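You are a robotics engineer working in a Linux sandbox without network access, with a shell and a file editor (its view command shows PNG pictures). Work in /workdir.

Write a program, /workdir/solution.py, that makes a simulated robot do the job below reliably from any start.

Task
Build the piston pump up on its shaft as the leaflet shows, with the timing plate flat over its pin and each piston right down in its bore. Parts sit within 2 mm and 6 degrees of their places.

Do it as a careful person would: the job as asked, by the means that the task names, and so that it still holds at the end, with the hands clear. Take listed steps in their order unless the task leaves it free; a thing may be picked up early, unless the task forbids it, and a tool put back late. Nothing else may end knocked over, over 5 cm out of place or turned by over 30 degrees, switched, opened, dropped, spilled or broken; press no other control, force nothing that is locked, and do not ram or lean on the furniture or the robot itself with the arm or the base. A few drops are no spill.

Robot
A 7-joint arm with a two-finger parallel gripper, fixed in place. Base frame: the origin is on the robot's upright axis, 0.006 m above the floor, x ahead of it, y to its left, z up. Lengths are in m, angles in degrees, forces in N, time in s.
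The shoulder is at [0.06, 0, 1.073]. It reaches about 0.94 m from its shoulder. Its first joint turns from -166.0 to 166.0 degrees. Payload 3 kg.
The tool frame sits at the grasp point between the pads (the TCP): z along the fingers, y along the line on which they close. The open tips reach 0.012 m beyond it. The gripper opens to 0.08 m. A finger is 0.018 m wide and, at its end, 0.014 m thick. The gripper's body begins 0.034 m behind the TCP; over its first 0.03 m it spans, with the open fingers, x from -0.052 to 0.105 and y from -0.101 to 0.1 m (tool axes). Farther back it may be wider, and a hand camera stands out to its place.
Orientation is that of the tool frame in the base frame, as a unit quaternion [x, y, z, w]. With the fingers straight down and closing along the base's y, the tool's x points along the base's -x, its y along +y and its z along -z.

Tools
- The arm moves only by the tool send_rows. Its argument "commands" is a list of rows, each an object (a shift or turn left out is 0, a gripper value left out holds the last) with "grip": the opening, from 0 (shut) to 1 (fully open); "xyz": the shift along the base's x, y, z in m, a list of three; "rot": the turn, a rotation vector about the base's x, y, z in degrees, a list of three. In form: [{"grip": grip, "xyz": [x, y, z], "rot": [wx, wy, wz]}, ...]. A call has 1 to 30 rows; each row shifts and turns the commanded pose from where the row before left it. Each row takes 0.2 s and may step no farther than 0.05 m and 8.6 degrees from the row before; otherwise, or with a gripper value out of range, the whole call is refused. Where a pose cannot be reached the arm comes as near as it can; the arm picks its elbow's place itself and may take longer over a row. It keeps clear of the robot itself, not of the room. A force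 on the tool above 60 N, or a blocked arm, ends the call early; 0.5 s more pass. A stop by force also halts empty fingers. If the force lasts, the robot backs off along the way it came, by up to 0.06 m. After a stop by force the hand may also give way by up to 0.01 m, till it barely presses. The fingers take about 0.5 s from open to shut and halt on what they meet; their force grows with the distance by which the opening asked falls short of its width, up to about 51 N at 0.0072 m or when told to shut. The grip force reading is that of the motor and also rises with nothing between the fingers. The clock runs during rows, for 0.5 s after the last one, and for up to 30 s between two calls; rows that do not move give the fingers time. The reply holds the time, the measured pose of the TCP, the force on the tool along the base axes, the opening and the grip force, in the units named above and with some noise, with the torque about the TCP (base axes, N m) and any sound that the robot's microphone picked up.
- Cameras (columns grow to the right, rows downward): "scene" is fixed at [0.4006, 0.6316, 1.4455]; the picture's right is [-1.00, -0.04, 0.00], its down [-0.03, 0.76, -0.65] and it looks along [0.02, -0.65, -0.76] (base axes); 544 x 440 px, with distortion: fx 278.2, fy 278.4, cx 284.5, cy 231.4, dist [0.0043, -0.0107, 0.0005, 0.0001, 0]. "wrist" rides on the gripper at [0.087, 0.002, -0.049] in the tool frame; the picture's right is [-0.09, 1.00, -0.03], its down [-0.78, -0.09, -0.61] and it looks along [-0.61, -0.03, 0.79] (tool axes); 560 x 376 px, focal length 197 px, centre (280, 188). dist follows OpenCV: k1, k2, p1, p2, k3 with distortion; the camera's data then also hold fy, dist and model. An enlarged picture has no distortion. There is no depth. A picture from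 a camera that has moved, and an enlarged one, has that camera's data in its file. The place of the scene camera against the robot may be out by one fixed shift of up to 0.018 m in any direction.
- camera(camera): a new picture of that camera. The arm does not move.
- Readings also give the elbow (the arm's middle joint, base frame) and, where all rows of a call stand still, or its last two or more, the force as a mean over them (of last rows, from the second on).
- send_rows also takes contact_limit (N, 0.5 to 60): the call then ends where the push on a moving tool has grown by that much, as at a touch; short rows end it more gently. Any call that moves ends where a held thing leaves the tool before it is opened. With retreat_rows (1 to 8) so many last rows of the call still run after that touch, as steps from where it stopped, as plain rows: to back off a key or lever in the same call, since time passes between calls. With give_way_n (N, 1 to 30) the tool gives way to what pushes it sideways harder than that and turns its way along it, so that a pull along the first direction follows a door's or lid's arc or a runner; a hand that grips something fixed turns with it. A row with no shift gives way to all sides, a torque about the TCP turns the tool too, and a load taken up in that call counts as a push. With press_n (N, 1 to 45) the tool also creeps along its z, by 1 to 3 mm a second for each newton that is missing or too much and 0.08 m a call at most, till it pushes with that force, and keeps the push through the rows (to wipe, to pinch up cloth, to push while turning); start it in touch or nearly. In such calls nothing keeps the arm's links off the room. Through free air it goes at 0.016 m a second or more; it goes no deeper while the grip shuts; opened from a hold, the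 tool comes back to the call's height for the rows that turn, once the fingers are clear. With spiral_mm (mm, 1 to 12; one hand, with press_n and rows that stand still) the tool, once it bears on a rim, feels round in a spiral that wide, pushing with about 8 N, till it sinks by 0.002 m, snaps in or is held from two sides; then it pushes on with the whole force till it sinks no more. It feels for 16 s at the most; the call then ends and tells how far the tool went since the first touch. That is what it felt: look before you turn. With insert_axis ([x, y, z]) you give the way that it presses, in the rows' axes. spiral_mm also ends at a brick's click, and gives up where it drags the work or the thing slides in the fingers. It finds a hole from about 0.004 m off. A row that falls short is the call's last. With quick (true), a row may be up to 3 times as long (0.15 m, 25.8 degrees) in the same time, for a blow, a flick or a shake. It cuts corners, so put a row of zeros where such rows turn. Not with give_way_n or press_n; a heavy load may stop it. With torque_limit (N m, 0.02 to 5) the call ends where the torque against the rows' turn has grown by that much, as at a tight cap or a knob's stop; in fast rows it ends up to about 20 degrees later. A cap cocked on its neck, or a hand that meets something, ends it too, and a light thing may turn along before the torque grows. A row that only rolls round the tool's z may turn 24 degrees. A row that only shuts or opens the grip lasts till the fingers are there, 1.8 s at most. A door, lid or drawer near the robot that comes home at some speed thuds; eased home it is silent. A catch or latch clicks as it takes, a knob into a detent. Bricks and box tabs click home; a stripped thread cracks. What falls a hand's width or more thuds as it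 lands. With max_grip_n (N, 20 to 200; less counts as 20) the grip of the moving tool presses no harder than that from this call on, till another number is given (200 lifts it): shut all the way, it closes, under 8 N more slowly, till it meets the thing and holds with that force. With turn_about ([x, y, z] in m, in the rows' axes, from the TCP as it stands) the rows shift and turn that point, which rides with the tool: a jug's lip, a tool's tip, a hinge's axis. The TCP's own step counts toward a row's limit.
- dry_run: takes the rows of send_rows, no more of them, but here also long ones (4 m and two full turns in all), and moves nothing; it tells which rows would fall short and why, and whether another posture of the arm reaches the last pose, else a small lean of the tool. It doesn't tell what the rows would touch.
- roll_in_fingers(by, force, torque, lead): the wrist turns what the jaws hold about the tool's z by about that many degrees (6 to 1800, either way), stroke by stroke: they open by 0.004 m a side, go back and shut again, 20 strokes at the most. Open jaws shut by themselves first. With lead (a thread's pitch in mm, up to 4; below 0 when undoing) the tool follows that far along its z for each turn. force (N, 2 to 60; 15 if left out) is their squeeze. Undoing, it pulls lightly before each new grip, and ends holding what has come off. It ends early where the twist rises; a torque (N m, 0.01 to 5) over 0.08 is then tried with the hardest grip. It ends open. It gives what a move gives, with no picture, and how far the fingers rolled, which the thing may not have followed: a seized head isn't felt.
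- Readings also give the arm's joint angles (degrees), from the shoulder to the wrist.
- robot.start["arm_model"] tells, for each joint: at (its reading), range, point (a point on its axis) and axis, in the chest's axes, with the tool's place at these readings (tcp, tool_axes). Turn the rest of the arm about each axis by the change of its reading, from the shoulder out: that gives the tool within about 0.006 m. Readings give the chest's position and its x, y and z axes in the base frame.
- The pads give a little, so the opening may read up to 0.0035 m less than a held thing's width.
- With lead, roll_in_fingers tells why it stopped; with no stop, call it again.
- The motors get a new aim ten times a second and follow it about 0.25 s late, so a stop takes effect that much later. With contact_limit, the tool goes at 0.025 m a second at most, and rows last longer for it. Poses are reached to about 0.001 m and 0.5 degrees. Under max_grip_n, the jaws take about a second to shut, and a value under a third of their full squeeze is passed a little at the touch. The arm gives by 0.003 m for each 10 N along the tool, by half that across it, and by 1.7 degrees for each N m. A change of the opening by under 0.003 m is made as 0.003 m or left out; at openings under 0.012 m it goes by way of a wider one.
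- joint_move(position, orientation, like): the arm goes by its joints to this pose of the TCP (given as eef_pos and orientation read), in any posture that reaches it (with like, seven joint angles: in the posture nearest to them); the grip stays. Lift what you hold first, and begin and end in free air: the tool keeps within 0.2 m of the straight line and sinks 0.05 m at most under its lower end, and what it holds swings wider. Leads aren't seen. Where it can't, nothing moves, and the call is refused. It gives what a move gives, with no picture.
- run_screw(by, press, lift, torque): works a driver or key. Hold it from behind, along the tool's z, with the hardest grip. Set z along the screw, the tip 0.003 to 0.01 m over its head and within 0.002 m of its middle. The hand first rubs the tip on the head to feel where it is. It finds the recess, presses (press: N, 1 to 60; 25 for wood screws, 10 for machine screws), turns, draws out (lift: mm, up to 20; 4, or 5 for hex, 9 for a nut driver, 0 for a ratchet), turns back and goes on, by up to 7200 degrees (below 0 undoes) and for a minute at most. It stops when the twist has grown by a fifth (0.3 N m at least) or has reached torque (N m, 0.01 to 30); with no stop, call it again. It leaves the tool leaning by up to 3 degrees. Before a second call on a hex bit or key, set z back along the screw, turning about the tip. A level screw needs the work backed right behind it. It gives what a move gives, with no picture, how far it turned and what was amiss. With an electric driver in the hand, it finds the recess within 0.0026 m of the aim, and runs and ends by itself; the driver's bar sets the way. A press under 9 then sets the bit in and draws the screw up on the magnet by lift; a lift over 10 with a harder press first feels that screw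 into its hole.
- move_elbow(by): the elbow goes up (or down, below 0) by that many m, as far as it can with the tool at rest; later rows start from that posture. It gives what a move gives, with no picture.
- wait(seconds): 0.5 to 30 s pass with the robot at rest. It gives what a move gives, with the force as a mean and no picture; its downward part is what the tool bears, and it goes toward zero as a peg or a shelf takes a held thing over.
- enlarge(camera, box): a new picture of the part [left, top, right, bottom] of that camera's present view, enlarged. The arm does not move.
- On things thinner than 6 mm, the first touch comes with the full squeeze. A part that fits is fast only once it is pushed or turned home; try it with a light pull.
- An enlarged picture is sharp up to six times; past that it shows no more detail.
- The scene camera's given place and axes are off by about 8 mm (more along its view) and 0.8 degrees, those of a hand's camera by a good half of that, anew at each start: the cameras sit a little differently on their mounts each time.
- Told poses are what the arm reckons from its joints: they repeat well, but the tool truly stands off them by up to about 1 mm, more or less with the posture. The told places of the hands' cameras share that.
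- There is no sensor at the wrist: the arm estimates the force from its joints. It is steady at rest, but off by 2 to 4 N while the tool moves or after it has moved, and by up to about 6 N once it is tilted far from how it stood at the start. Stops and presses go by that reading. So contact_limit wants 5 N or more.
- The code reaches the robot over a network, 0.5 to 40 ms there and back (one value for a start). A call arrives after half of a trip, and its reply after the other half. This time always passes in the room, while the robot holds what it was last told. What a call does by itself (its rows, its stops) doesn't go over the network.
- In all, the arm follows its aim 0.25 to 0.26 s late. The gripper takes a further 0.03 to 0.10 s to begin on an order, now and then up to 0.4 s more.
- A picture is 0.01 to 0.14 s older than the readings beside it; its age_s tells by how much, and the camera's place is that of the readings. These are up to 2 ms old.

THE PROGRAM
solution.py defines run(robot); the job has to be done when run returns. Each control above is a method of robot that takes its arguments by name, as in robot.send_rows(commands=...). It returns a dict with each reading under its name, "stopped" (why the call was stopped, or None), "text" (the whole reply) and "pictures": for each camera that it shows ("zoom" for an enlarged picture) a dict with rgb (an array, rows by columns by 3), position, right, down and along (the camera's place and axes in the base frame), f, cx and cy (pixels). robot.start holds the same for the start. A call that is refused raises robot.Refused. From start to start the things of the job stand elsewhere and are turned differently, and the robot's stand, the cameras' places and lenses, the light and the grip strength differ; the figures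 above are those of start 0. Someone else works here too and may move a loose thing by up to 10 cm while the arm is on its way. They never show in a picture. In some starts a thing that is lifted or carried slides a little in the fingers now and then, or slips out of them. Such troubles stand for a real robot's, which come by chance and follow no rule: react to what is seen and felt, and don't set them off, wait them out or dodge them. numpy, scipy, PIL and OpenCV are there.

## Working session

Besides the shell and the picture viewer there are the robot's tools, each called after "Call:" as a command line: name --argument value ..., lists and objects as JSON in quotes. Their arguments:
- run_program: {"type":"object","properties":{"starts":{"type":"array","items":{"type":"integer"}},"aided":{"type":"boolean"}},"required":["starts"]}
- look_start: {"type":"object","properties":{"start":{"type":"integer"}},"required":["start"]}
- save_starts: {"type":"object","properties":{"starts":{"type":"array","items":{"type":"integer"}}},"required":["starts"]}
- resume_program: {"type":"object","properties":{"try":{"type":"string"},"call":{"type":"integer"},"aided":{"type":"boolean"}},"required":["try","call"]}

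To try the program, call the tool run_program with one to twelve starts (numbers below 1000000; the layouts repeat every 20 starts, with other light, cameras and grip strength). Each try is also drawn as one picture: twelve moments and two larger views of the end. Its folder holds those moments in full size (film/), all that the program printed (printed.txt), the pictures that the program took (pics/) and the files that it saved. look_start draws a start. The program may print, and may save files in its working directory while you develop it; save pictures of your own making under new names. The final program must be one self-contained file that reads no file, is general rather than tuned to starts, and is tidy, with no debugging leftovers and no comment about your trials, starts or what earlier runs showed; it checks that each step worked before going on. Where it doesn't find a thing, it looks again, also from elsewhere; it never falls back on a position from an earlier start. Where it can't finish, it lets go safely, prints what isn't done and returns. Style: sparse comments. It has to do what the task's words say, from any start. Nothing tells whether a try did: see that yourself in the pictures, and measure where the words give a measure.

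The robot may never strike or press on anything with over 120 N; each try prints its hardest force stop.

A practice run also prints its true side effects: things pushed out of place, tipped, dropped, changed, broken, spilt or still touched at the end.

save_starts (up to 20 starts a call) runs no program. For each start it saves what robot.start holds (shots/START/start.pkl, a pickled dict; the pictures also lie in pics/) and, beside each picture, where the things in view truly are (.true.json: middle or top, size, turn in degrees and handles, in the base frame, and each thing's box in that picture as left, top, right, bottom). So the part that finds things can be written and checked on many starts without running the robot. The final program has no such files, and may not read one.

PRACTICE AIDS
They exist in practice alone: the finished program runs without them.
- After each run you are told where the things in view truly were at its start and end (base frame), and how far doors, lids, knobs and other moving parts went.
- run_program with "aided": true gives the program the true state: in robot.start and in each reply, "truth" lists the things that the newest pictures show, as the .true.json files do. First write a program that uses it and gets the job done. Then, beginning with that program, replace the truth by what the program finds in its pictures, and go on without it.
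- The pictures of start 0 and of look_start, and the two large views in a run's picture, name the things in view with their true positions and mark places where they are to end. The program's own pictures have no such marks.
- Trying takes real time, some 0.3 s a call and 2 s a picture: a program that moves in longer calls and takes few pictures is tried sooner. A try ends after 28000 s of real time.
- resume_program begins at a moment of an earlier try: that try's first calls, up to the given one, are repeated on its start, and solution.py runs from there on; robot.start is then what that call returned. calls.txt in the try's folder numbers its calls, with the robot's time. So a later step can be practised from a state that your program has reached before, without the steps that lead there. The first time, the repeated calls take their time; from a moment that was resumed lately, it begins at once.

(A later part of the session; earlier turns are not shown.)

View /workdir/dev/m.png

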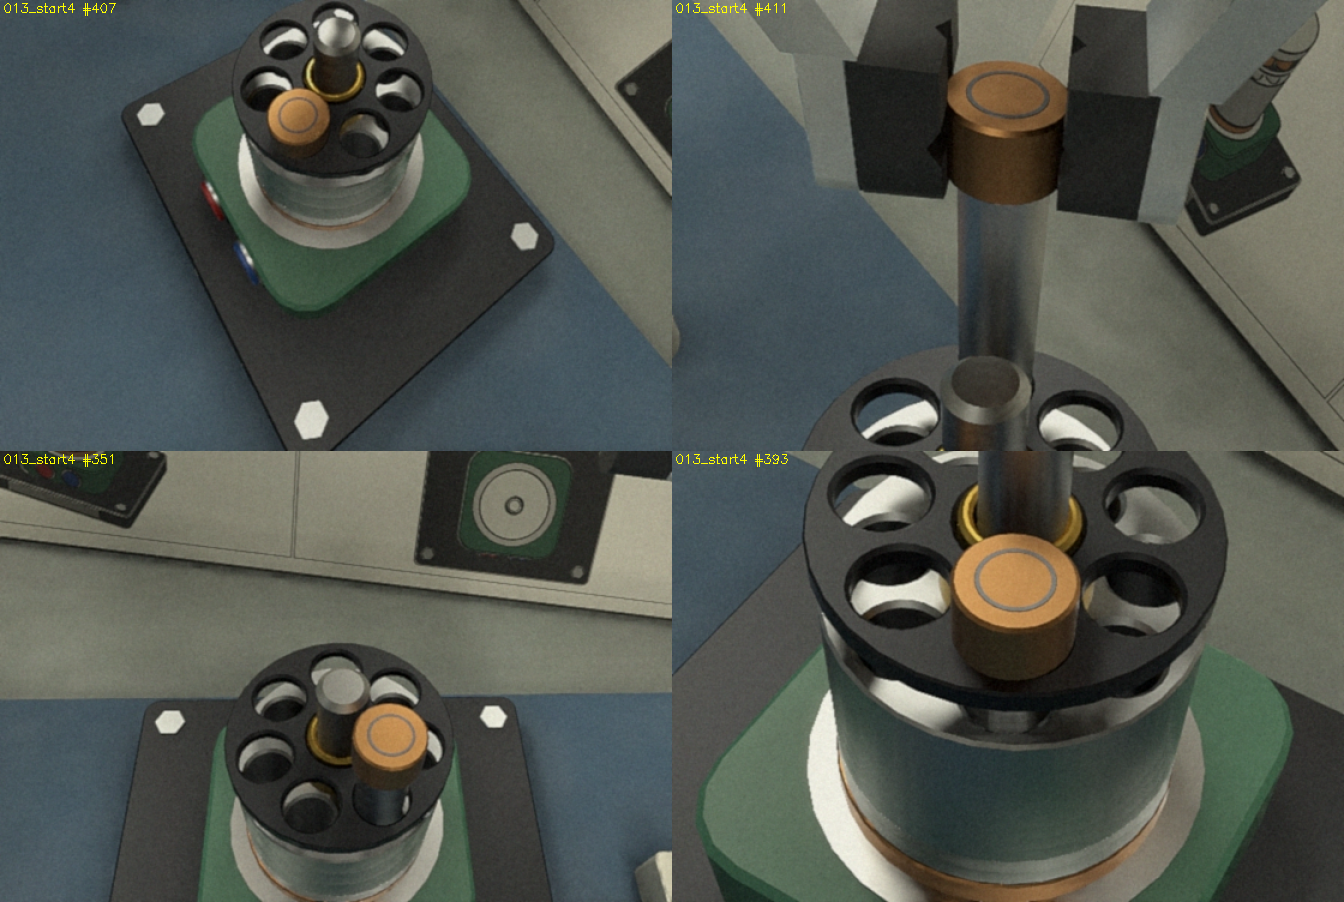

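```bash
cd /workdir && wc -l src/*.py && cat src/a_geometry.py src/c_robot.py
```

```text
  322 src/a_geometry.py
  244 src/b_vision.py
  162 src/c_robot.py
  199 src/d_bench.py
  418 src/e_job.py
 1345 total
"""Builds the piston pump up on its shaft, guided by the wrist camera.

Lengths are in mm, angles in degrees, poses are 4 x 4 matrices. A part's frame
lies in the middle of its top face, the port block's in the middle of its port face.
"""
import functools
import itertools

import cv2
import numpy as np
from numpy.lib.stride_tricks import sliding_window_view
from numpy.linalg import inv, norm
from scipy.optimize import least_squares
from scipy.spatial.transform import Rotation

BENCH_HEIGHT = 750.0
USUAL_SCALE = 0.965
SEVENTH = 360 / 7


# ---------------------------------------------------------------- geometry

def frame(axes, origin=(0, 0, 0)):
    pose = np.eye(4)
    pose[:3, :3], pose[:3, 3] = axes, origin
    return pose


def shift(x, y, z):
    return frame(np.eye(3), (x, y, z))


def turn(axes, angles):
    return frame(Rotation.from_euler(axes, angles, degrees=True).as_matrix())


def twist(v):
    return frame(Rotation.from_rotvec(v[3:6], degrees=True).as_matrix(), v[:3])


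def nudged(pose, v):
    """The pose shifted, and turned about its own origin, along the outer axes."""
    return frame(twist(v)[:3, :3] @ pose[:3, :3], pose[:3, 3] + v[:3])


def between(a, b):
    """The nudge that takes pose a to pose b."""
    spin = Rotation.from_matrix(b[:3, :3] @ a[:3, :3].T).as_rotvec(degrees=True)
    return np.r_[b[:3, 3] - a[:3, 3], spin]


def apply(pose, points):
    return np.asarray(points, float) @ pose[:3, :3].T + pose[:3, 3]


def raised(pose, by):
    return shift(0, 0, by) @ pose


def polar(r, angle):
    a = np.radians(angle)
    return np.stack([r * np.cos(a), r * np.sin(a)], -1)


def bearing(v):
    return np.degrees(np.arctan2(v[1], v[0]))


def wrap(angle, period=360):
    return (angle + period / 2) % period - period / 2


def lean(pose):
    return np.degrees(np.arccos(np.clip(pose[2, 2], -1, 1)))


def solid(r, bottom, top, at=(0, 0), half=(0, 0)):
    """An upright prism: a rectangle of the given half sides, grown by r."""
    return np.array([*at, *half, r, bottom, top], float)


def distance(prism, points):
    x, y, a, b, r, bottom, top = prism
    dx, dy = abs(points[..., 0] - x) - a, abs(points[..., 1] - y) - b
    side = np.hypot(np.maximum(dx, 0), np.maximum(dy, 0)) + np.minimum(np.maximum(dx, dy), 0) - r
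    end = np.maximum(bottom - points[..., 2], points[..., 2] - top)
    return np.hypot(np.maximum(side, 0), np.maximum(end, 0)) + np.minimum(np.maximum(side, end), 0)


# ---------------------------------------------------------------- shapes

class Shape:
    """Edge samples (point, tangent, side from which it shows) and solids, at nominal size."""

    def __init__(self, *solids):
        self.solids = solids
        self.edges = np.zeros((0, 9))
        self.walls = []

    def ring(self, r, z, at=(0, 0), face=(0, 1), n=32, span=(0, 360)):
        u = polar(1, span[0] + (np.arange(n) + 0.5) / n * (span[1] - span[0]))
        one = np.ones(n)
        rows = np.c_[at + r * u, z * one, -u[:, 1], u[:, 0], 0 * one, face[0] * u, face[1] * one]
        self.edges = np.vstack([self.edges, rows])

    def line(self, a, b, face, n):
        a, b = np.array(a, float), np.array(b, float)
        rows = [np.r_[p, (b - a) / norm(b - a), face] for p in np.linspace(a, b, n + 2)[1:-1]]
        self.edges = np.vstack([self.edges, rows])

    def polygon(self, sides, r, z, first, at=(0, 0), face=(0, 1), n=4):
        step = 360 / sides
        for a in first + step * np.arange(sides):
            self.line([*(at + polar(r, a)), z], [*(at + polar(r, a + step)), z],
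                      [*polar(face[0], a + step / 2), face[1]], n)

    def rim(self, r, chamfer, z=0, **arc):
        self.ring(r - chamfer, z, **arc)
        self.ring(r, z - chamfer, face=(1, 0.8), **arc)

    def hole(self, r, chamfer, z=0, **arc):
        self.ring(r + chamfer, z, **arc)
        self.ring(r, z - chamfer, face=(-1, 0.8), **arc)

    def facing(self, eye):
        rows = [self.edges]
        for r, bottom, top, n in self.walls:
            if norm(eye[:2]) > 2 * r:
                off = np.degrees(np.arccos(r / norm(eye[:2])))
                for xy in polar(r, bearing(eye) + np.array([off, -off])):
                    rows.append(np.linspace([*xy, bottom, 0, 0, 1, *eye], [*xy, top, 0, 0, 1, *eye], n))
        rows = np.vstack(rows)
        view, side = eye - rows[:, :3], rows[:, 6:]
        seen = (view * side).sum(1) > 0.15 * norm(view, axis=1) * norm(side, axis=1)
        return rows[seen, :3], rows[seen, 3:6]


BORES = polar(19, 90 + SEVENTH * np.arange(7))
PIN = np.array([0, -23.2])
SHAFT_TOP = 81.0
JIG_TOP = -25.5
MAT_TOP = -42.5
MAT = Shape(solid(0, -90, MAT_TOP, (0, -88), (400, 160)), solid(0, -90, MAT_TOP - 8, half=(900, 900)))
LEAFLET_ROOM = Shape(*[solid(0, -90, z, (0, 205 + z / 2), (270, 100)) for z in range(-20, 240, 30)])


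def disc_shape(r, chamfer, height):
    s = Shape(solid(r, -height, 0))
    s.rim(r, chamfer, n=56)
    s.ring(r, 0.3 - height, face=(1, 0), n=40)
    return s


def block_shape(close):
    """From afar the jig's outline tells how the block is turned; close by, its spline and pin."""
    s = Shape(solid(6, 39.6, SHAFT_TOP), solid(7.9, 0, 39.6), solid(34, -1, 0),
              solid(13, -27, -0.6, half=(29, 29)), solid(0, MAT_TOP, JIG_TOP, half=(75, 60)))
    s.ring(33.95, 0, n=96)
    s.rim(6, 1.5, SHAFT_TOP)
    s.walls.append((5.98, 44, 78, 14))
    for at in itertools.product((-64, 64), (-49, 49)):
        s.polygon(6, 5.6, -24.6, 0, at, n=3)
    if close:
        s.ring(1.8, 3.75, PIN, (-1, 0.2), 20)
        s.ring(1.8, 0, PIN, (1, 0.2), 20)
        s.polygon(7, 8.24, 38.2, -90, face=(1, 0.7))
        s.polygon(7, 8.24, 0, -90, face=(1, 0))
        for u in polar(1, -90 + SEVENTH * np.arange(7)):
            s.line([*8.24 * u, 0], [*8.24 * u, 38], [*u, 0.1], 8)
    else:
        for (x, y, z), side in itertools.product(((74.1, 59.2, JIG_TOP), (40.6, 40.6, -0.6)), (-1, 1)):
            s.line([side * x, -0.8 * y, z], [side * x, 0.8 * y, z], [0, 0, 1], 20)
            s.line([-0.8 * x, side * y, z], [0.8 * x, side * y, z], [0, 0, 1], 20)
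    return s


def timing_shape():
    s = disc_shape(28.55, 0.45, 6)
    s.hole(8.62, 0.9)
    s.hole(2.68, 0.9, at=PIN, n=24)
    for first, last in ((-51.7, 51.7), (128.3, 231.7)):
        s.hole(21.55, 0.9, span=(first, last), n=16)
        s.rim(16.45, 0.9, span=(first, last), n=12)
        s.hole(2.55, 0.9, at=polar(19, first), span=(first - 180, first), n=8)
        s.hole(2.55, 0.9, at=polar(19, last), span=(last, last + 180), n=8)
    return s


def barrel_shape():
    s = disc_shape(28, 0.55, 40)
    s.walls.append((27.95, -36, -4, 8))
    s.polygon(7, 9.46, 0, -90)
    s.polygon(7, 8.55, -0.85, -90, face=(-1, 0.8))
    for at in BORES:
        s.hole(6.25, 0.72, at=at, n=20)
    return s


def guide_shape():
    s = Shape(solid(8.25, -6, 0), solid(11, -14, -6))
    s.rim(8.25, 0.72)
    s.ring(6.34, -0.62, face=(-1, 0.8))
    s.rim(11, 0.42, -6, n=40)
    s.ring(8.25, -6, face=(1, 0))
    s.ring(11, -13.75, face=(1, 0), n=40)
    s.walls += [(11, -13, -7, 4), (8.25, -5, -1, 4)]
    return s


def retainer_shape():
    s = disc_shape(28.5, 0.42, 4)
    s.hole(8.45, 0.74)
    for at in BORES:
        s.hole(6.5, 0.69, at=at, n=20)
    return s


def piston_shape():
    s = Shape(solid(7.6, -10, 0), solid(6, -55, -10))
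    s.rim(7.68, 0.5)
    s.ring(4.3, 0, n=16)
    s.ring(4.9, 0, n=16)
    s.ring(7.6, -9.8, face=(1, 0))
    s.ring(6, -53.4, face=(1, 0))
    s.walls += [(7.6, -9, -1, 6), (6, -52, -12, 24)]
    return s


def thrust_shape():
    s = disc_shape(28.5, 0.72, 8)
    s.hole(6.38, 1.0)
    return s


@functools.cache
def hand_shape(opening):
    fingers = [solid(0, bottom, top, (0, side * (opening / 2 + y)), half) for side in (-1, 1)
               for bottom, top, y, half in ((-7, 11.7, 7, (8.7, 7)), (-20, -7, 15, (9.5, 7)),
                                            (-35, -20, 17, (11, 10)))]
    return Shape(*fingers, solid(0, -45, -35, half=(17, 101)), solid(0, -105, -45, half=(22, 103)),
                 solid(0, -82, -39, (-40, 0), (12, 15)), solid(0, -78, -38, (85, 0), (21, 22)),
                 solid(0, -200, -95, half=(45, 45)))


@functools.cache
def hand_points(opening):
    points = []
    for x, y, a, b, _, bottom, top in hand_shape(opening).solids:
        step = 3 if top > -30 else 6 if top > -90 else 15
        ticks = [np.linspace(low, high, int((high - low) / step) + 2)
                 for low, high in ((x - a, x + a), (y - b, y + b), (bottom, top))]
        grid = np.stack(np.meshgrid(*ticks), -1)
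        skin = np.ones(grid.shape[:3], bool)
        skin[1:-1, 1:-1, 1:-1] = False
        points.append(grid[skin])
    return np.vstack(points)


class Body:
    """A shape at a pose; `support` is the share of its edges that a picture showed."""

    def __init__(self, shape, pose, scale=1.0, support=0.0):
        self.shape, self.pose, self.scale, self.support = shape, pose, scale, support

    @property
    def place(self):
        return self.pose[:3, 3]

    def at(self, pose, support=0.0):
        return Body(self.shape, pose, self.scale, support)

    def point(self, *local):
        return apply(self.pose, np.array(local) * self.scale)

    def local(self, points):
        return apply(inv(self.pose), points) / self.scale

    def distance(self, points):
        local = self.local(points)
        return self.scale * np.min([distance(s, local) for s in self.shape.solids], 0)

    def corners(self):
        return apply(self.pose, self.scale * self.shape.edges[:, :3])

    def hides(self, points, eye):
        start, eye = self.local(points), self.local(eye)
        rays = start + np.linspace(0.08, 0.9, 28)[:, None, None] ** 2 * (eye - start)
        return np.any([(distance(s, eye) > 5) & (distance(s, start) > 0.4) & (distance(s, rays).min(0) < 0.3)
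                       for s in self.shape.solids], 0)

    def outline(self, eye, others=()):
        """The edge samples that show from `eye`, as pairs of nearby points in the shape's frame."""
        points, tangents = self.shape.facing(self.local(eye))
        places = apply(self.pose, points * self.scale)
        hidden = self.hides(places, eye) if len(self.shape.solids) > 1 else np.zeros(len(points), bool)
        for body in others:
            hidden |= body.hides(places, eye) | (body.distance(places) < -0.6)
        return np.stack([points, points + 0.1 * tangents])[:, ~hidden]


class Part:
    """top: its top face over the port face once fitted. period: its symmetry, 0 if round.
    bite: how far the fingertips reach below its top. entry: the height at which it meets the pump.
    gap: how far over its seat it may be let go. tilts: of the hand, the preferred one first."""

    def __init__(self, name, shape, warm, width, height, top, period, bite, entry, gap, tilts):
        self.name, self.shape, self.warm, self.width, self.height, self.top = name, shape, warm, width, height, top
        self.period, self.bite, self.entry, self.gap, self.tilts = period, bite, entry, gap, tilts


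UPRIGHT_FIRST = (0, 15, -15, 30, -30, 45, -45)
BLOCK, BLOCK_FROM_AFAR = block_shape(True), block_shape(False)
# The shaft is longer than the fingers: for the timing plate it has to pass beside the palm.
TIMING = Part("timing plate", timing_shape(), True, 57, 6, 6, 360, 8.5, SHAFT_TOP, 4, (45, 40, 50))
BARREL = Part("barrel", barrel_shape(), False, 56, 40, 46, SEVENTH, 10.5, SHAFT_TOP, 3, (0, 45))
GUIDE = Part("retainer guide", guide_shape(), True, 22, 14, 60, 0, 12.4, SHAFT_TOP, 3, UPRIGHT_FIRST)
RETAINER = Part("retainer plate", retainer_shape(), False, 57, 4, 58, SEVENTH, 9, SHAFT_TOP, 2, UPRIGHT_FIRST)
PISTON = Part("piston", piston_shape(), True, 15.2, 55, 69, 0, 11.5, 69, 22, UPRIGHT_FIRST)
THRUST = Part("thrust plate", thrust_shape(), False, 57, 8, 77, 0, 12, SHAFT_TOP, 2, UPRIGHT_FIRST)
PARTS = {part.shape: part for part in (TIMING, BARREL, GUIDE, RETAINER, PISTON, THRUST)}


# ---------------------------------------------------------------- arm and camera

SHOULDER = np.array([60, 0, 1073.0])
FINGERS_DOWN = turn("y", 180)
STILL = [{"xyz": [0, 0, 0]}] * 2


class Trouble(Exception):
    """A step did not work out."""


def hand_pose(place, yaw, tilt=0.0, roll=0.0):
    """The camera looks toward `yaw`; a positive tilt raises the camera's side of the hand."""
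    return shift(*place) @ turn("ZXY", [yaw, roll, tilt]) @ FINGERS_DOWN


def hand_values(pose):
    """Place, yaw, tilt and roll, with the yaw unwound to suit the last joint's range."""
    yaw, roll, tilt = Rotation.from_matrix((pose @ FINGERS_DOWN)[:3, :3]).as_euler("ZXY", degrees=True)
    middle = bearing(pose[:3, 3] - SHOULDER) + 45
    return np.r_[pose[:3, 3], middle + wrap(yaw - middle), tilt, roll]


def strain(pose):
    """Roughly how near a pose takes the arm to its limits; over 100 is out of reach."""
    wrist = apply(pose, [0, 0, -207]) - SHOULDER
    outward = wrist - pose[:3, 2] * (wrist @ pose[:3, 2])
    stretch = norm(wrist - 88 * outward / norm(outward))
    wound = abs(hand_values(pose)[3] - bearing(pose[:3, 3] - SHOULDER) - 45)
    return (max(0, stretch - 670) / 3.6) ** 2 + (max(0, wound - 120) / 3.6) ** 2 + wound / 100


class Arm:
    def __init__(self, robot):
        self.robot, self.reading = robot, robot.start
        self.aim, self.readings = self.pose, 1

    @property
    def pose(self):
        return frame(Rotation.from_quat(self.reading["orientation"]).as_matrix(),
                     1000 * np.array(self.reading["eef_pos"]))

    @property
    def opening(self):
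        return 1000 * self.reading["grip_width"]

    def route(self, goals, step, swing):
        poses = [self.aim]
        for goal in goals:
            a, b = hand_values(poses[-1]), hand_values(goal)
            count = int(max(norm((b - a)[:3]) / step, norm((b - a)[3:]) / swing)) + 1
            poses += [hand_pose(v[:3], *v[3:]) for v in np.linspace(a, b, count + 1)[1:]]
        return poses

    @staticmethod
    def rows(poses):
        steps = [between(a, b) for a, b in zip(poses, poses[1:])]
        return [{"xyz": (v[:3] / 1000).tolist(), "rot": v[3:].tolist()} for v in steps]

    def reaches(self, *goals):
        try:
            return "would fall short" not in self.robot.dry_run(commands=self.rows(self.route(goals, 250, 45)))
        except self.robot.Refused:
            return False

    def send(self, rows, **limits):
        """Returns whether a contact limit ended the rows."""
        try:
            self.reading = self.robot.send_rows(commands=rows, **limits)
        except self.robot.Refused as refusal:
            raise Trouble(f"a move was refused: {refusal}") from refusal
        stopped = self.reading["stopped"]
        if stopped and "changed by as much" not in stopped:
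            self.aim, self.readings = self.pose, 1
            raise Trouble(stopped)
        return bool(stopped)

    def go(self, *goals, step=40.0, opening=None):
        """Moves through the goals in free air."""
        poses = self.route(goals, step, 7.5)
        rows = self.rows(poses + [poses[-1]] * 2)
        if opening is not None:
            rows[0]["grip"] = float(min(opening / 80, 1))
        for first in range(0, len(rows), 30):
            self.send(rows[first:first + 30])
        miss = between(poses[-1], self.pose)
        if norm(miss[:3]) > 5 or norm(miss[3:]) > 2:
            self.aim, self.readings = self.pose, 1
            raise Trouble("the arm fell short of its goal")
        # The commanded pose isn't told: it is the mean of what the arm settles at.
        self.readings += 1
        self.aim = nudged(poses[-1], miss / min(self.readings, 12))

    def feel(self, goal, force, step=1.6):
        """Moves slowly to the goal. Returns False where a contact of that force (N) ended the move."""
        poses = self.route([goal], step, 7.5)
        for first in range(0, len(poses) - 1, 30):
            leg = poses[first:first + 31]
            if self.send(self.rows(leg), contact_limit=force):
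                way = between(leg[0], leg[-1])
                share = (self.pose - leg[0])[:3, 3] @ way[:3] / max(way[:3] @ way[:3], 1e-6)
                self.aim = nudged(leg[0], np.clip(share, 0, 1) * way)
                return False
            self.aim = leg[-1]
        return True

    def relax(self):
        """Takes the push off whatever the hand rests on."""
        sunk = max(0.0, self.pose[2, 3] - self.aim[2, 3])
        self.send([{"xyz": [0, 0, float(sunk) / 1000]}] + STILL)
        self.aim = raised(self.aim, sunk)

    def push(self, level, firm, most):
        """Bears down till it is stopped at `level` with a firm force (N), or elsewhere with the most."""
        rest, start = np.array(self.reading["wrist_force"]), self.pose
        for _ in range(40):
            force, height = self.reading["wrist_force"] - rest, self.pose[2, 3] - level
            if force[2] > (firm if height < 1 else most) or height < -4 or norm((self.pose - start)[:2, 3]) > 3.5:
                return
            step = np.r_[0.1 * (force - np.clip(force, -4, 4))[:2], -3 if force[2] < 30 else -1.5]
            self.send([{"xyz": (step / 1000).tolist()}])
            self.aim = shift(*step) @ self.aim

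    def grip(self, opening):
        self.send([{"grip": float(min(opening / 80, 1))}] + STILL)


class Eye:
    def __init__(self, robot, arm):
        self.robot, self.arm = robot, arm
        self.lens = robot.start["pictures"]["wrist"]
        self.fix = np.eye(4)
        self.mount, self.readings = inv(arm.pose) @ camera_pose(self.lens), 1

    def tool_pose(self, shot):
        return shot.told @ inv(self.mount)

    def shot(self, picture):
        shot = Shot(picture, self.fix)
        self.readings += 1
        self.mount = nudged(self.mount, between(self.mount, inv(self.arm.pose) @ shot.told) / self.readings)
        return shot

    def wide(self):
        return self.shot(self.robot.camera(camera="wrist")["pictures"]["wrist"])

    def zoom(self, points, margin):
        """The most enlarged picture that shows the points with a margin round them."""
        around = np.reshape(points, (-1, 1, 3)) + margin * np.vstack([np.eye(3), -np.eye(3)])
        seen = apply(inv(self.arm.pose @ self.mount @ self.fix), around.reshape(-1, 3))
        size = np.array(self.lens["rgb"].shape[1::-1])
        pixels = [self.lens["cx"], self.lens["cy"]] + self.lens["f"] * seen[:, :2] / np.maximum(seen[:, 2:], 1)
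        low, high = np.clip(pixels.min(0), 0, size), np.clip(pixels.max(0), 0, size)
        half = size / 2 * max(((high - low) / size).max(), 1 / 6)
        middle = np.clip((low + high) / 2, half, size - half)
        box = np.r_[middle - half, middle + half].tolist()
        return self.shot(self.robot.enlarge(camera="wrist", box=box)["pictures"]["zoom"])

    def close_up(self, body, margin):
        return self.zoom(body.corners(), margin)
```

```bash
cd /workdir && cat src/e_job.py
```

```text
# ---------------------------------------------------------------- planning

SPINS = np.arange(28) * 360 / 28


def span(held):
    """The width of a part between the fingers."""
    part = PARTS[held.shape]
    return held.scale * (part.height if abs(held.pose[1, 2]) > 0.7 else part.width)


def fingers_at(place, yaw, tilt, bite):
    """The hand with its pads' middle over a place and its fingertips `bite` below it."""
    corner = 8.7 * abs(polar(1, tilt)).sum()
    return hand_pose(np.add(place, [0, 0, corner - bite]), yaw, tilt) @ shift(0, 0, -3)


def grasps(body):
    """Groups of hand poses for taking a part, the better groups first, and how much higher each may be."""
    part = PARTS[body.shape]
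    if lean(body.pose) < 40:
        return [[body.pose @ fingers_at((0, 0, 0), spin, tilt, part.bite * body.scale) for spin in SPINS]
                for tilt in part.tilts], part.bite - 2.5
    toward = bearing(body.pose[:, 2])
    holds = [body.point(0, 0, -depth) for depth in {PISTON: (5, 25, 45), GUIDE: (10,)}.get(part, (part.height / 2,))]
    groups = [[fingers_at(holds[0], toward, tilt, 7)] for tilt in (45, 52, 38)]
    groups += [[fingers_at(hold, toward + side, tilt, 7) for hold in holds for side in (0, 180)]
               for tilt in (0, 20, -20)]
    if part is PISTON:
        groups.append([fingers_at(body.point(0, 0, -27.5), toward + side, 0, 6) @ shift(aside, 0, 0)
                       for side in (90, -90) for aside in (-4, 4)])
    return groups, 3


class Planner:
    def __init__(self, arm, bench):
        self.arm, self.bench = arm, bench
        self.failed = []

    def seats(self, part):
        """The poses in which the next part may end."""
        block, fitted, scale = self.bench.block, self.bench.fitted, self.bench.scale
        seat = raised(block.pose, part.top * scale)
        if part in (RETAINER, PISTON):
            seat = seat @ turn("z", wrap(bearing(fitted[1].pose[:, 0]) - bearing(seat[:, 0]), SEVENTH))
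        if part is not PISTON:
            return [seat]
        bores = [seat @ shift(*scale * at, 0) for at in BORES]
        return [bore for bore in bores if all(norm(bore[:3, 3] - body.place) > 8 for body in fitted)]

    def room(self, pose, opening, most, target=None):
        """How far the hand has to stay over a pose, and what that pose costs."""
        bench, cost = self.bench, strain(pose)
        if cost > 150 or pose[2, 2] > -0.3:
            return 0, np.inf
        points = apply(pose, hand_points(round(opening)))
        fixed = bench.pump() + [bench.mat()]
        near, lift = points[clearance(points, fixed) < most + 2], 0.0
        while len(near) and lift <= most and (gap := clearance(near + [0, 0, lift], fixed).min()) < 0.9:
            lift += 1.0 - gap
        others = [body for body in bench.loose if body is not target and norm(body.place - pose[:3, 3]) < 220]
        free = clearance(points + [0, 0, lift], others).min()
        if lift > most or free < 2:
            return lift, np.inf
        leaflet = Body(LEAFLET_ROOM, bench.block.pose).distance(points[::3]).min()
        beside = bench.block.distance(points + [0, 0, lift + 12]).min()
        return lift, (cost + lift + 0.5 * max(0, 15 - free) ** 2 + 2 * max(0, 5 - leaflet)
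                      + max(0, 8 - beside) ** 2)

    def endings(self, held):
        """The poses in which a held part can be seated, with their costs, best first."""
        part, options = PARTS[held.shape], []
        for seat in self.seats(part):
            spins = np.arange(0, 359, part.period) if part.period else SPINS
            if part is PISTON:
                radial = bearing(seat[:3, 3] - self.bench.block.place) - hand_values(seat @ inv(held.pose))[3]
                spins = radial + np.array([-15, 0, 15, 165, 180, 195])
            for spin in spins:
                end = seat @ turn("z", spin)
                options.append((self.room(end @ inv(held.pose), span(held) + 3, part.gap)[1], end))
        return sorted((option for option in options if option[0] < np.inf), key=lambda option: option[0])

    def reachable(self, *poses):
        over = self.bench.overhead
        return self.arm.reaches(*[p for pose in poses for p in (over(pose), pose, over(pose))])

    def grasp(self, body):
        """The best grasp from which a part can be seated, else one from which it can be moved."""
        groups, most = grasps(body)
        best, least, others = None, np.inf, []
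        for rank, group in enumerate(groups):
            picks = []
            for pose in group:
                lift, cost = self.room(pose, span(body.at(inv(pose) @ body.pose)) + 14, most, body)
                alike = [between(pose, other) for other in self.failed]
                if cost < np.inf and not any(norm(v[:3]) < 7 and norm(v[3:]) < 24 for v in alike):
                    picks.append((cost + 4 * rank, raised(pose, lift)))
            picks.sort(key=lambda pick: pick[0])
            others += picks[:2]
            for cost, pose in picks[:None if body.shape is TIMING.shape else 3]:
                held = body.at(inv(pose) @ body.pose)
                for more, end in self.endings(held)[:2] if cost < least else ():
                    if cost + more < least - 1 and self.reachable(pose, end @ inv(held.pose)):
                        best, least = (cost, pose), cost + more
            if best and best[0] < 4 * rank + 8:
                break
        if best:
            return best[1], True
        for _, pose in sorted(others, key=lambda pick: pick[0]):
            if self.reachable(pose):
                return pose, False
        self.failed.clear()
        raise Trouble(f"there is no way to take the {PARTS[body.shape].name}")

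    def resting_pose(self, held, spot):
        """The hand's pose for setting a part on the mat: upright, or else lying handy for a slanted grasp."""
        part, options = PARTS[held.shape], []
        for (angle, height), spin in itertools.product(((0, part.height), (90, part.width)), range(0, 360, 4)):
            rest = (shift(*spot + [0, 0, held.scale * height / 2])
                    @ turn("ZYZ", [bearing(spot - SHOULDER) + 115, angle, spin])
                    @ shift(0, 0, held.scale * part.height / 2))
            pose = rest @ inv(held.pose)
            lift, cost = self.room(pose, span(held) + 8, 3)
            options.append((cost + angle + abs(hand_values(pose)[5]), raised(pose, lift)))
        for cost, pose in sorted(options, key=lambda option: option[0])[::2][:30]:
            if cost < np.inf and self.reachable(pose):
                return pose
        return hand_pose(spot + [0, 0, 14], bearing(spot - SHOULDER))


# ---------------------------------------------------------------- the job

ORDER = (TIMING, BARREL, GUIDE, RETAINER) + (PISTON,) * 7 + (THRUST,)
IN_BORE = 29.7


def in_seat(body, seat):
    period = PARTS[body.shape].period
    turned = wrap(bearing(body.pose[:, 0]) - bearing(seat[:, 0]), period) if period else 0
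    off = body.place - seat[:3, 3]
    return (body.support > 0.42 and norm(off[:2]) < 2.5 and abs(off[2]) < 1.6
            and lean(body.pose) < 4 and abs(turned) < 4)


class Job:
    def __init__(self, robot):
        self.arm = Arm(robot)
        self.eye = Eye(robot, self.arm)
        self.bench = Bench(self.arm, self.eye)
        self.planner = Planner(self.arm, self.bench)
        self.held = None

    @property
    def left(self):
        return ORDER[len(self.bench.fitted):]

    def find(self, part):
        bench = self.bench
        searches = ({}, {"fallen": part, "swing": 35},
                    {"fallen": part, "swing": -25, "rows": (-260, -90, 80), "columns": range(-420, 421, 210)})
        for search in searches:
            if not bench.known(part):
                bench.survey(**search)
        if not bench.known(part):
            raise Trouble(f"the {part.name} was not found")

        def effort(body):
            failures = sum(norm(pose[:3, 3] - body.place) < 25 for pose in self.planner.failed)
            on_pump = norm((body.place - bench.block.place)[:2]) < 45
            return not on_pump, failures + (lean(body.pose) > 40), norm(body.place - SHOULDER)
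        return min(bench.known(part), key=effort)

    def approach(self, part):
        """Hovers over a part, looking again at each stage. Returns it, the grasp and whether that can seat it."""
        bench, arm = self.bench, self.arm
        body = self.find(part)
        bench.view(body.place, bearing(body.place - SHOULDER) + 40)
        bench.scan(body.place, (110, 110))
        if not bench.known(part):
            raise Trouble(f"the {part.name} is no longer where it was")
        body = min(bench.known(part), key=lambda other: norm(other.place - body.place))
        for _ in range(3):
            pose, direct = self.planner.grasp(body)
            hover = raised(pose, body.corners()[:, 2].max() + 30 - pose[2, 3])
            opening = max(40, span(body.at(inv(pose) @ body.pose)) + 14)
            if norm(between(arm.aim, hover)) < 20:
                arm.go(hover, opening=opening)
            else:
                bench.travel(hover, opening)
            shot = self.eye.close_up(body, 10)
            seen = locate(shot, [body], 10, FREE, bench.pump() + [bench.hand(shot)])
            bench.loose.remove(body)
            if not looks_right(shot, seen, 0.45):
                raise Trouble(f"the {part.name} is no longer where it was")
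            bench.loose.append(seen)
            if norm(seen.place - body.place) < 5 and lean(inv(body.pose) @ seen.pose) < 4:
                pose = shift(*seen.place - body.place) @ pose
                lift, _ = self.planner.room(pose, span(seen.at(inv(pose) @ seen.pose)) + 14, 3, seen)
                return seen, raised(pose, lift), direct
            body = seen
        raise Trouble(f"the {part.name} does not lie still")

    def pick(self, part):
        bench, arm = self.bench, self.arm
        body, pose, direct = self.approach(part)
        width = span(body.at(inv(pose) @ body.pose))
        clear = raised(pose, arm.aim[2, 3] - pose[2, 3])
        arm.go(raised(clear, -8), opening=width + 14)
        self.planner.failed.append(pose)
        arm.feel(pose, 6, step=2)
        arm.relax()
        if arm.pose[2, 3] > pose[2, 3] + 2.2:
            raise Trouble(f"the hand met something on its way down to the {part.name}")
        bench.loose.remove(body)
        arm.grip(width + 3)
        self.held = body.at(inv(arm.pose) @ body.pose)
        arm.grip(0)
        if abs(arm.opening + 1.2 - width) > 3.5:
            self.held = None
            raise Trouble(f"the fingers missed the {part.name}")
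        if norm((body.place - bench.block.place)[:2]) < 45:
            clear = raised(bench.overhead(pose), -20)
        if not arm.feel(clear, 22, step=5):
            arm.feel(pose, 10)
            self.held = None
            raise Trouble(f"the {part.name} is caught on something")
        self.planner.failed.pop()
        return direct

    def look_in_hand(self):
        """Measures how the part sits between the fingers. Returns whether it was made out."""
        expected = self.held.at(self.arm.pose @ self.held.pose)
        for margin, slide, swings in ((7, 5, (-4, 0, 4)), (25, 15, range(-80, 81, 4))):
            shot = self.eye.close_up(expected, margin)
            hand = self.bench.hand(shot)
            guesses = [self.held.at(hand.pose @ turn("y", a) @ self.held.pose) for a in swings]
            seen = locate(shot, guesses, slide, FREE, [hand] + self.bench.pump())
            if seen.support > 0.5:
                self.held = seen.at(inv(hand.pose) @ seen.pose, seen.support)
                return True
        return False

    def release(self):
        self.arm.relax()
        self.arm.grip(span(self.held) + 6)
        self.held = None
        self.arm.go(raised(self.arm.aim, self.bench.level(SHAFT_TOP) + 40 - self.arm.aim[2, 3]), step=10)

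    def put_down(self):
        spot = self.bench.bare_spot()
        self.look_in_hand()
        pose = self.planner.resting_pose(self.held, spot)
        self.bench.travel(raised(pose, 55))
        self.arm.feel(pose, 6, step=2.5)
        self.release()
        self.bench.view(spot, bearing(spot - SHOULDER))
        self.bench.scan(spot, (100, 100), self.left[0])

    def insert(self, part):
        """Lowers the held part into its seat and lets go. Returns the seat."""
        bench, arm = self.bench, self.arm
        above = (part.entry + part.height - part.top) * bench.scale + 4
        on_block = None
        for _ in range(6):
            if on_block is None:
                ends = (end for _, end in self.planner.endings(self.held)[:12]
                        if self.planner.reachable(end @ inv(self.held.pose)))
                if (end := next(ends, None)) is None:
                    break
                bench.travel(raised(end @ inv(self.held.pose), above + 12))
                on_block = inv(bench.block.pose) @ end
            bench.follow(self.held)
            if not self.look_in_hand():
                raise Trouble(f"the {part.name} can't be made out in the fingers")
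            end = bench.block.pose @ on_block
            if not part.period:
                end = end @ turn("z", bearing((inv(end) @ arm.pose @ self.held.pose)[:, 0]))
            goal = end @ inv(self.held.pose)
            lift, cost = self.planner.room(goal, span(self.held) + 3, part.gap + 1)
            if cost == np.inf:
                on_block = None
                continue
            arm.go(raised(goal, above), step=5)
            arm.feel(raised(goal, lift + 0.3), 13)
            felt = arm.pose @ self.held.pose
            self.look_in_hand()
            seen = arm.pose @ self.held.pose
            now = seen if norm((seen - felt)[:3, 3]) > 2 or lean(seen) > 8 else felt
            if lean(now) < 8 and now[2, 3] - end[2, 3] < (IN_BORE * bench.scale if part is PISTON else lift + 2):
                self.release()
                return end
            arm.go(raised(goal, above + 8), step=5)
        raise Trouble(f"the {part.name} would not go in")

    def press(self, seat):
        """Pushes a piston home with the shut fingertips. Returns whether it felt home."""
        arm = self.arm
        radial = bearing(seat[:3, 3] - self.bench.block.place)
        home = min((hand_pose(seat[:3, 3] + [0, 0, 11.7], radial + side) for side in (180, 0)),
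                   key=lambda pose: strain(pose) + norm(between(arm.aim, pose)[3:]) / 10)
        arm.go(raised(home, 42))
        arm.grip(0)
        arm.feel(home, 6, step=4)
        arm.relax()
        arm.push(home[2, 3], 18, 46)
        proud = arm.pose[2, 3] - home[2, 3]
        arm.go(raised(home, 42), step=10)
        return proud < 2

    def inspect(self, guesses):
        shot = self.eye.zoom(np.vstack([guess.corners() for guess in guesses]), 8)
        return locate(shot, guesses, 3, FREE, self.bench.pump() + [self.bench.hand(shot)])

    def settle(self, part, seat):
        """Presses a piston down, and sees that the part lies in its seat."""
        bench = self.bench
        guesses = [Body(part.shape, raised(seat, dz), bench.scale) for dz in (0, 4)]
        if part is PISTON and not (self.press(seat) or self.press(seat)):
            raise Trouble("the piston does not go right down")
        for swing in (None, 0, 90):
            if swing is not None:
                self.arm.go(hand_pose(bench.block.point(0, 0, SHAFT_TOP + 40), bearing(seat[:3, 3] - SHOULDER) + swing))
            seen = self.inspect(guesses)
            if in_seat(seen, seat):
                pose = seat @ turn("z", bearing(seen.pose[:, 0]) - bearing(seat[:, 0]))
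                bench.fitted.append(seen.at(pose))
                return
        raise Trouble(f"the {part.name} is not in its seat")

    def check_pump(self):
        """Sees whether the last part still lies right, and whether the next one has ended up on the pump."""
        bench = self.bench
        ahead = bearing(bench.block.place - SHOULDER)
        bench.travel(hand_pose(bench.block.place + [*polar(20, ahead), SHAFT_TOP + 60], ahead), 80)
        bench.follow()
        if bench.fitted and bench.fitted[-1].shape is not PISTON.shape:
            last = bench.fitted.pop()
            seen = self.inspect(spun(last, PARTS[last.shape].period))
            if seen.support < 0.55 or in_seat(seen, last.pose):
                bench.fitted.append(last)
        part = self.left[0]
        seats = self.planner.seats(part)
        rises = np.arange(0, min(part.entry + part.height - part.top, 45), 4)
        seen = self.inspect([guess for seat in seats for rise in rises
                             for guess in spun(Body(part.shape, raised(seat, rise), bench.scale), part.period, 8)])
        if seen.support < 0.5:
            return
        bench.loose = [body for body in bench.loose if norm(body.place - seen.place) > 10]
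        seat = min(seats, key=lambda seat: norm(seat[:3, 3] - seen.place))
        off = seen.place - seat[:3, 3]
        if in_seat(seen, seat) or (part is PISTON and norm(off[:2]) < 4 and off[2] < IN_BORE * bench.scale):
            self.settle(part, seat @ turn("z", 0 if part is PISTON else -wrap(
                bearing(seat[:, 0]) - bearing(seen.pose[:, 0]))))
        else:
            bench.loose.append(seen)

    def let_go(self):
        """Leaves the hand empty and clear of everything."""
        arm = self.arm
        if self.held:
            arm.grip(0)
            if abs(arm.opening - span(self.held)) > 7.5:
                self.held = None
        if self.held:
            arm.go(self.bench.overhead(arm.aim), step=8)
            self.put_down()
        else:
            arm.grip(arm.opening + 8)
            arm.go(self.bench.overhead(arm.aim), step=10)

    def take_stock(self):
        """After a mishap: empties the hand and finds out where things are now."""
        bench, part, place = self.bench, self.left[0], self.arm.pose[:3, 3]
        self.let_go()
        if norm((place - bench.block.place)[:2]) < 110:
            self.check_pump()
        for swing, fallen in ((0, None), (0, part), (80, part)):
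            if len(bench.known(part)) < self.left.count(part):
                bench.view(place, bearing(place - SHOULDER) + swing)
                bench.scan(place, (130, 130), fallen)

    def fit_next(self):
        part = self.left[0]
        if self.pick(part):
            self.settle(part, self.insert(part))
        else:
            self.put_down()

    def set_up(self):
        self.bench.find_block()
        self.bench.calibrate()
        self.bench.survey()

    def run(self):
        step, tries, fitted = self.set_up, 0, 0
        while self.left and tries < 24:
            try:
                step()
                step = self.fit_next
            except Trouble as trouble:
                print(trouble)
                step = step if step == self.set_up else self.take_stock
            tries = tries + 1 if len(self.bench.fitted) <= fitted else 0
            fitted = max(fitted, len(self.bench.fitted))
        for _ in range(3 if self.bench.block else 0):
            try:
                self.let_go()
                break
            except Trouble as trouble:
                print(trouble)
        if self.left:
            print("Not fitted: " + ", ".join(part.name for part in self.left))


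def run(robot):
    Job(robot).run()
```

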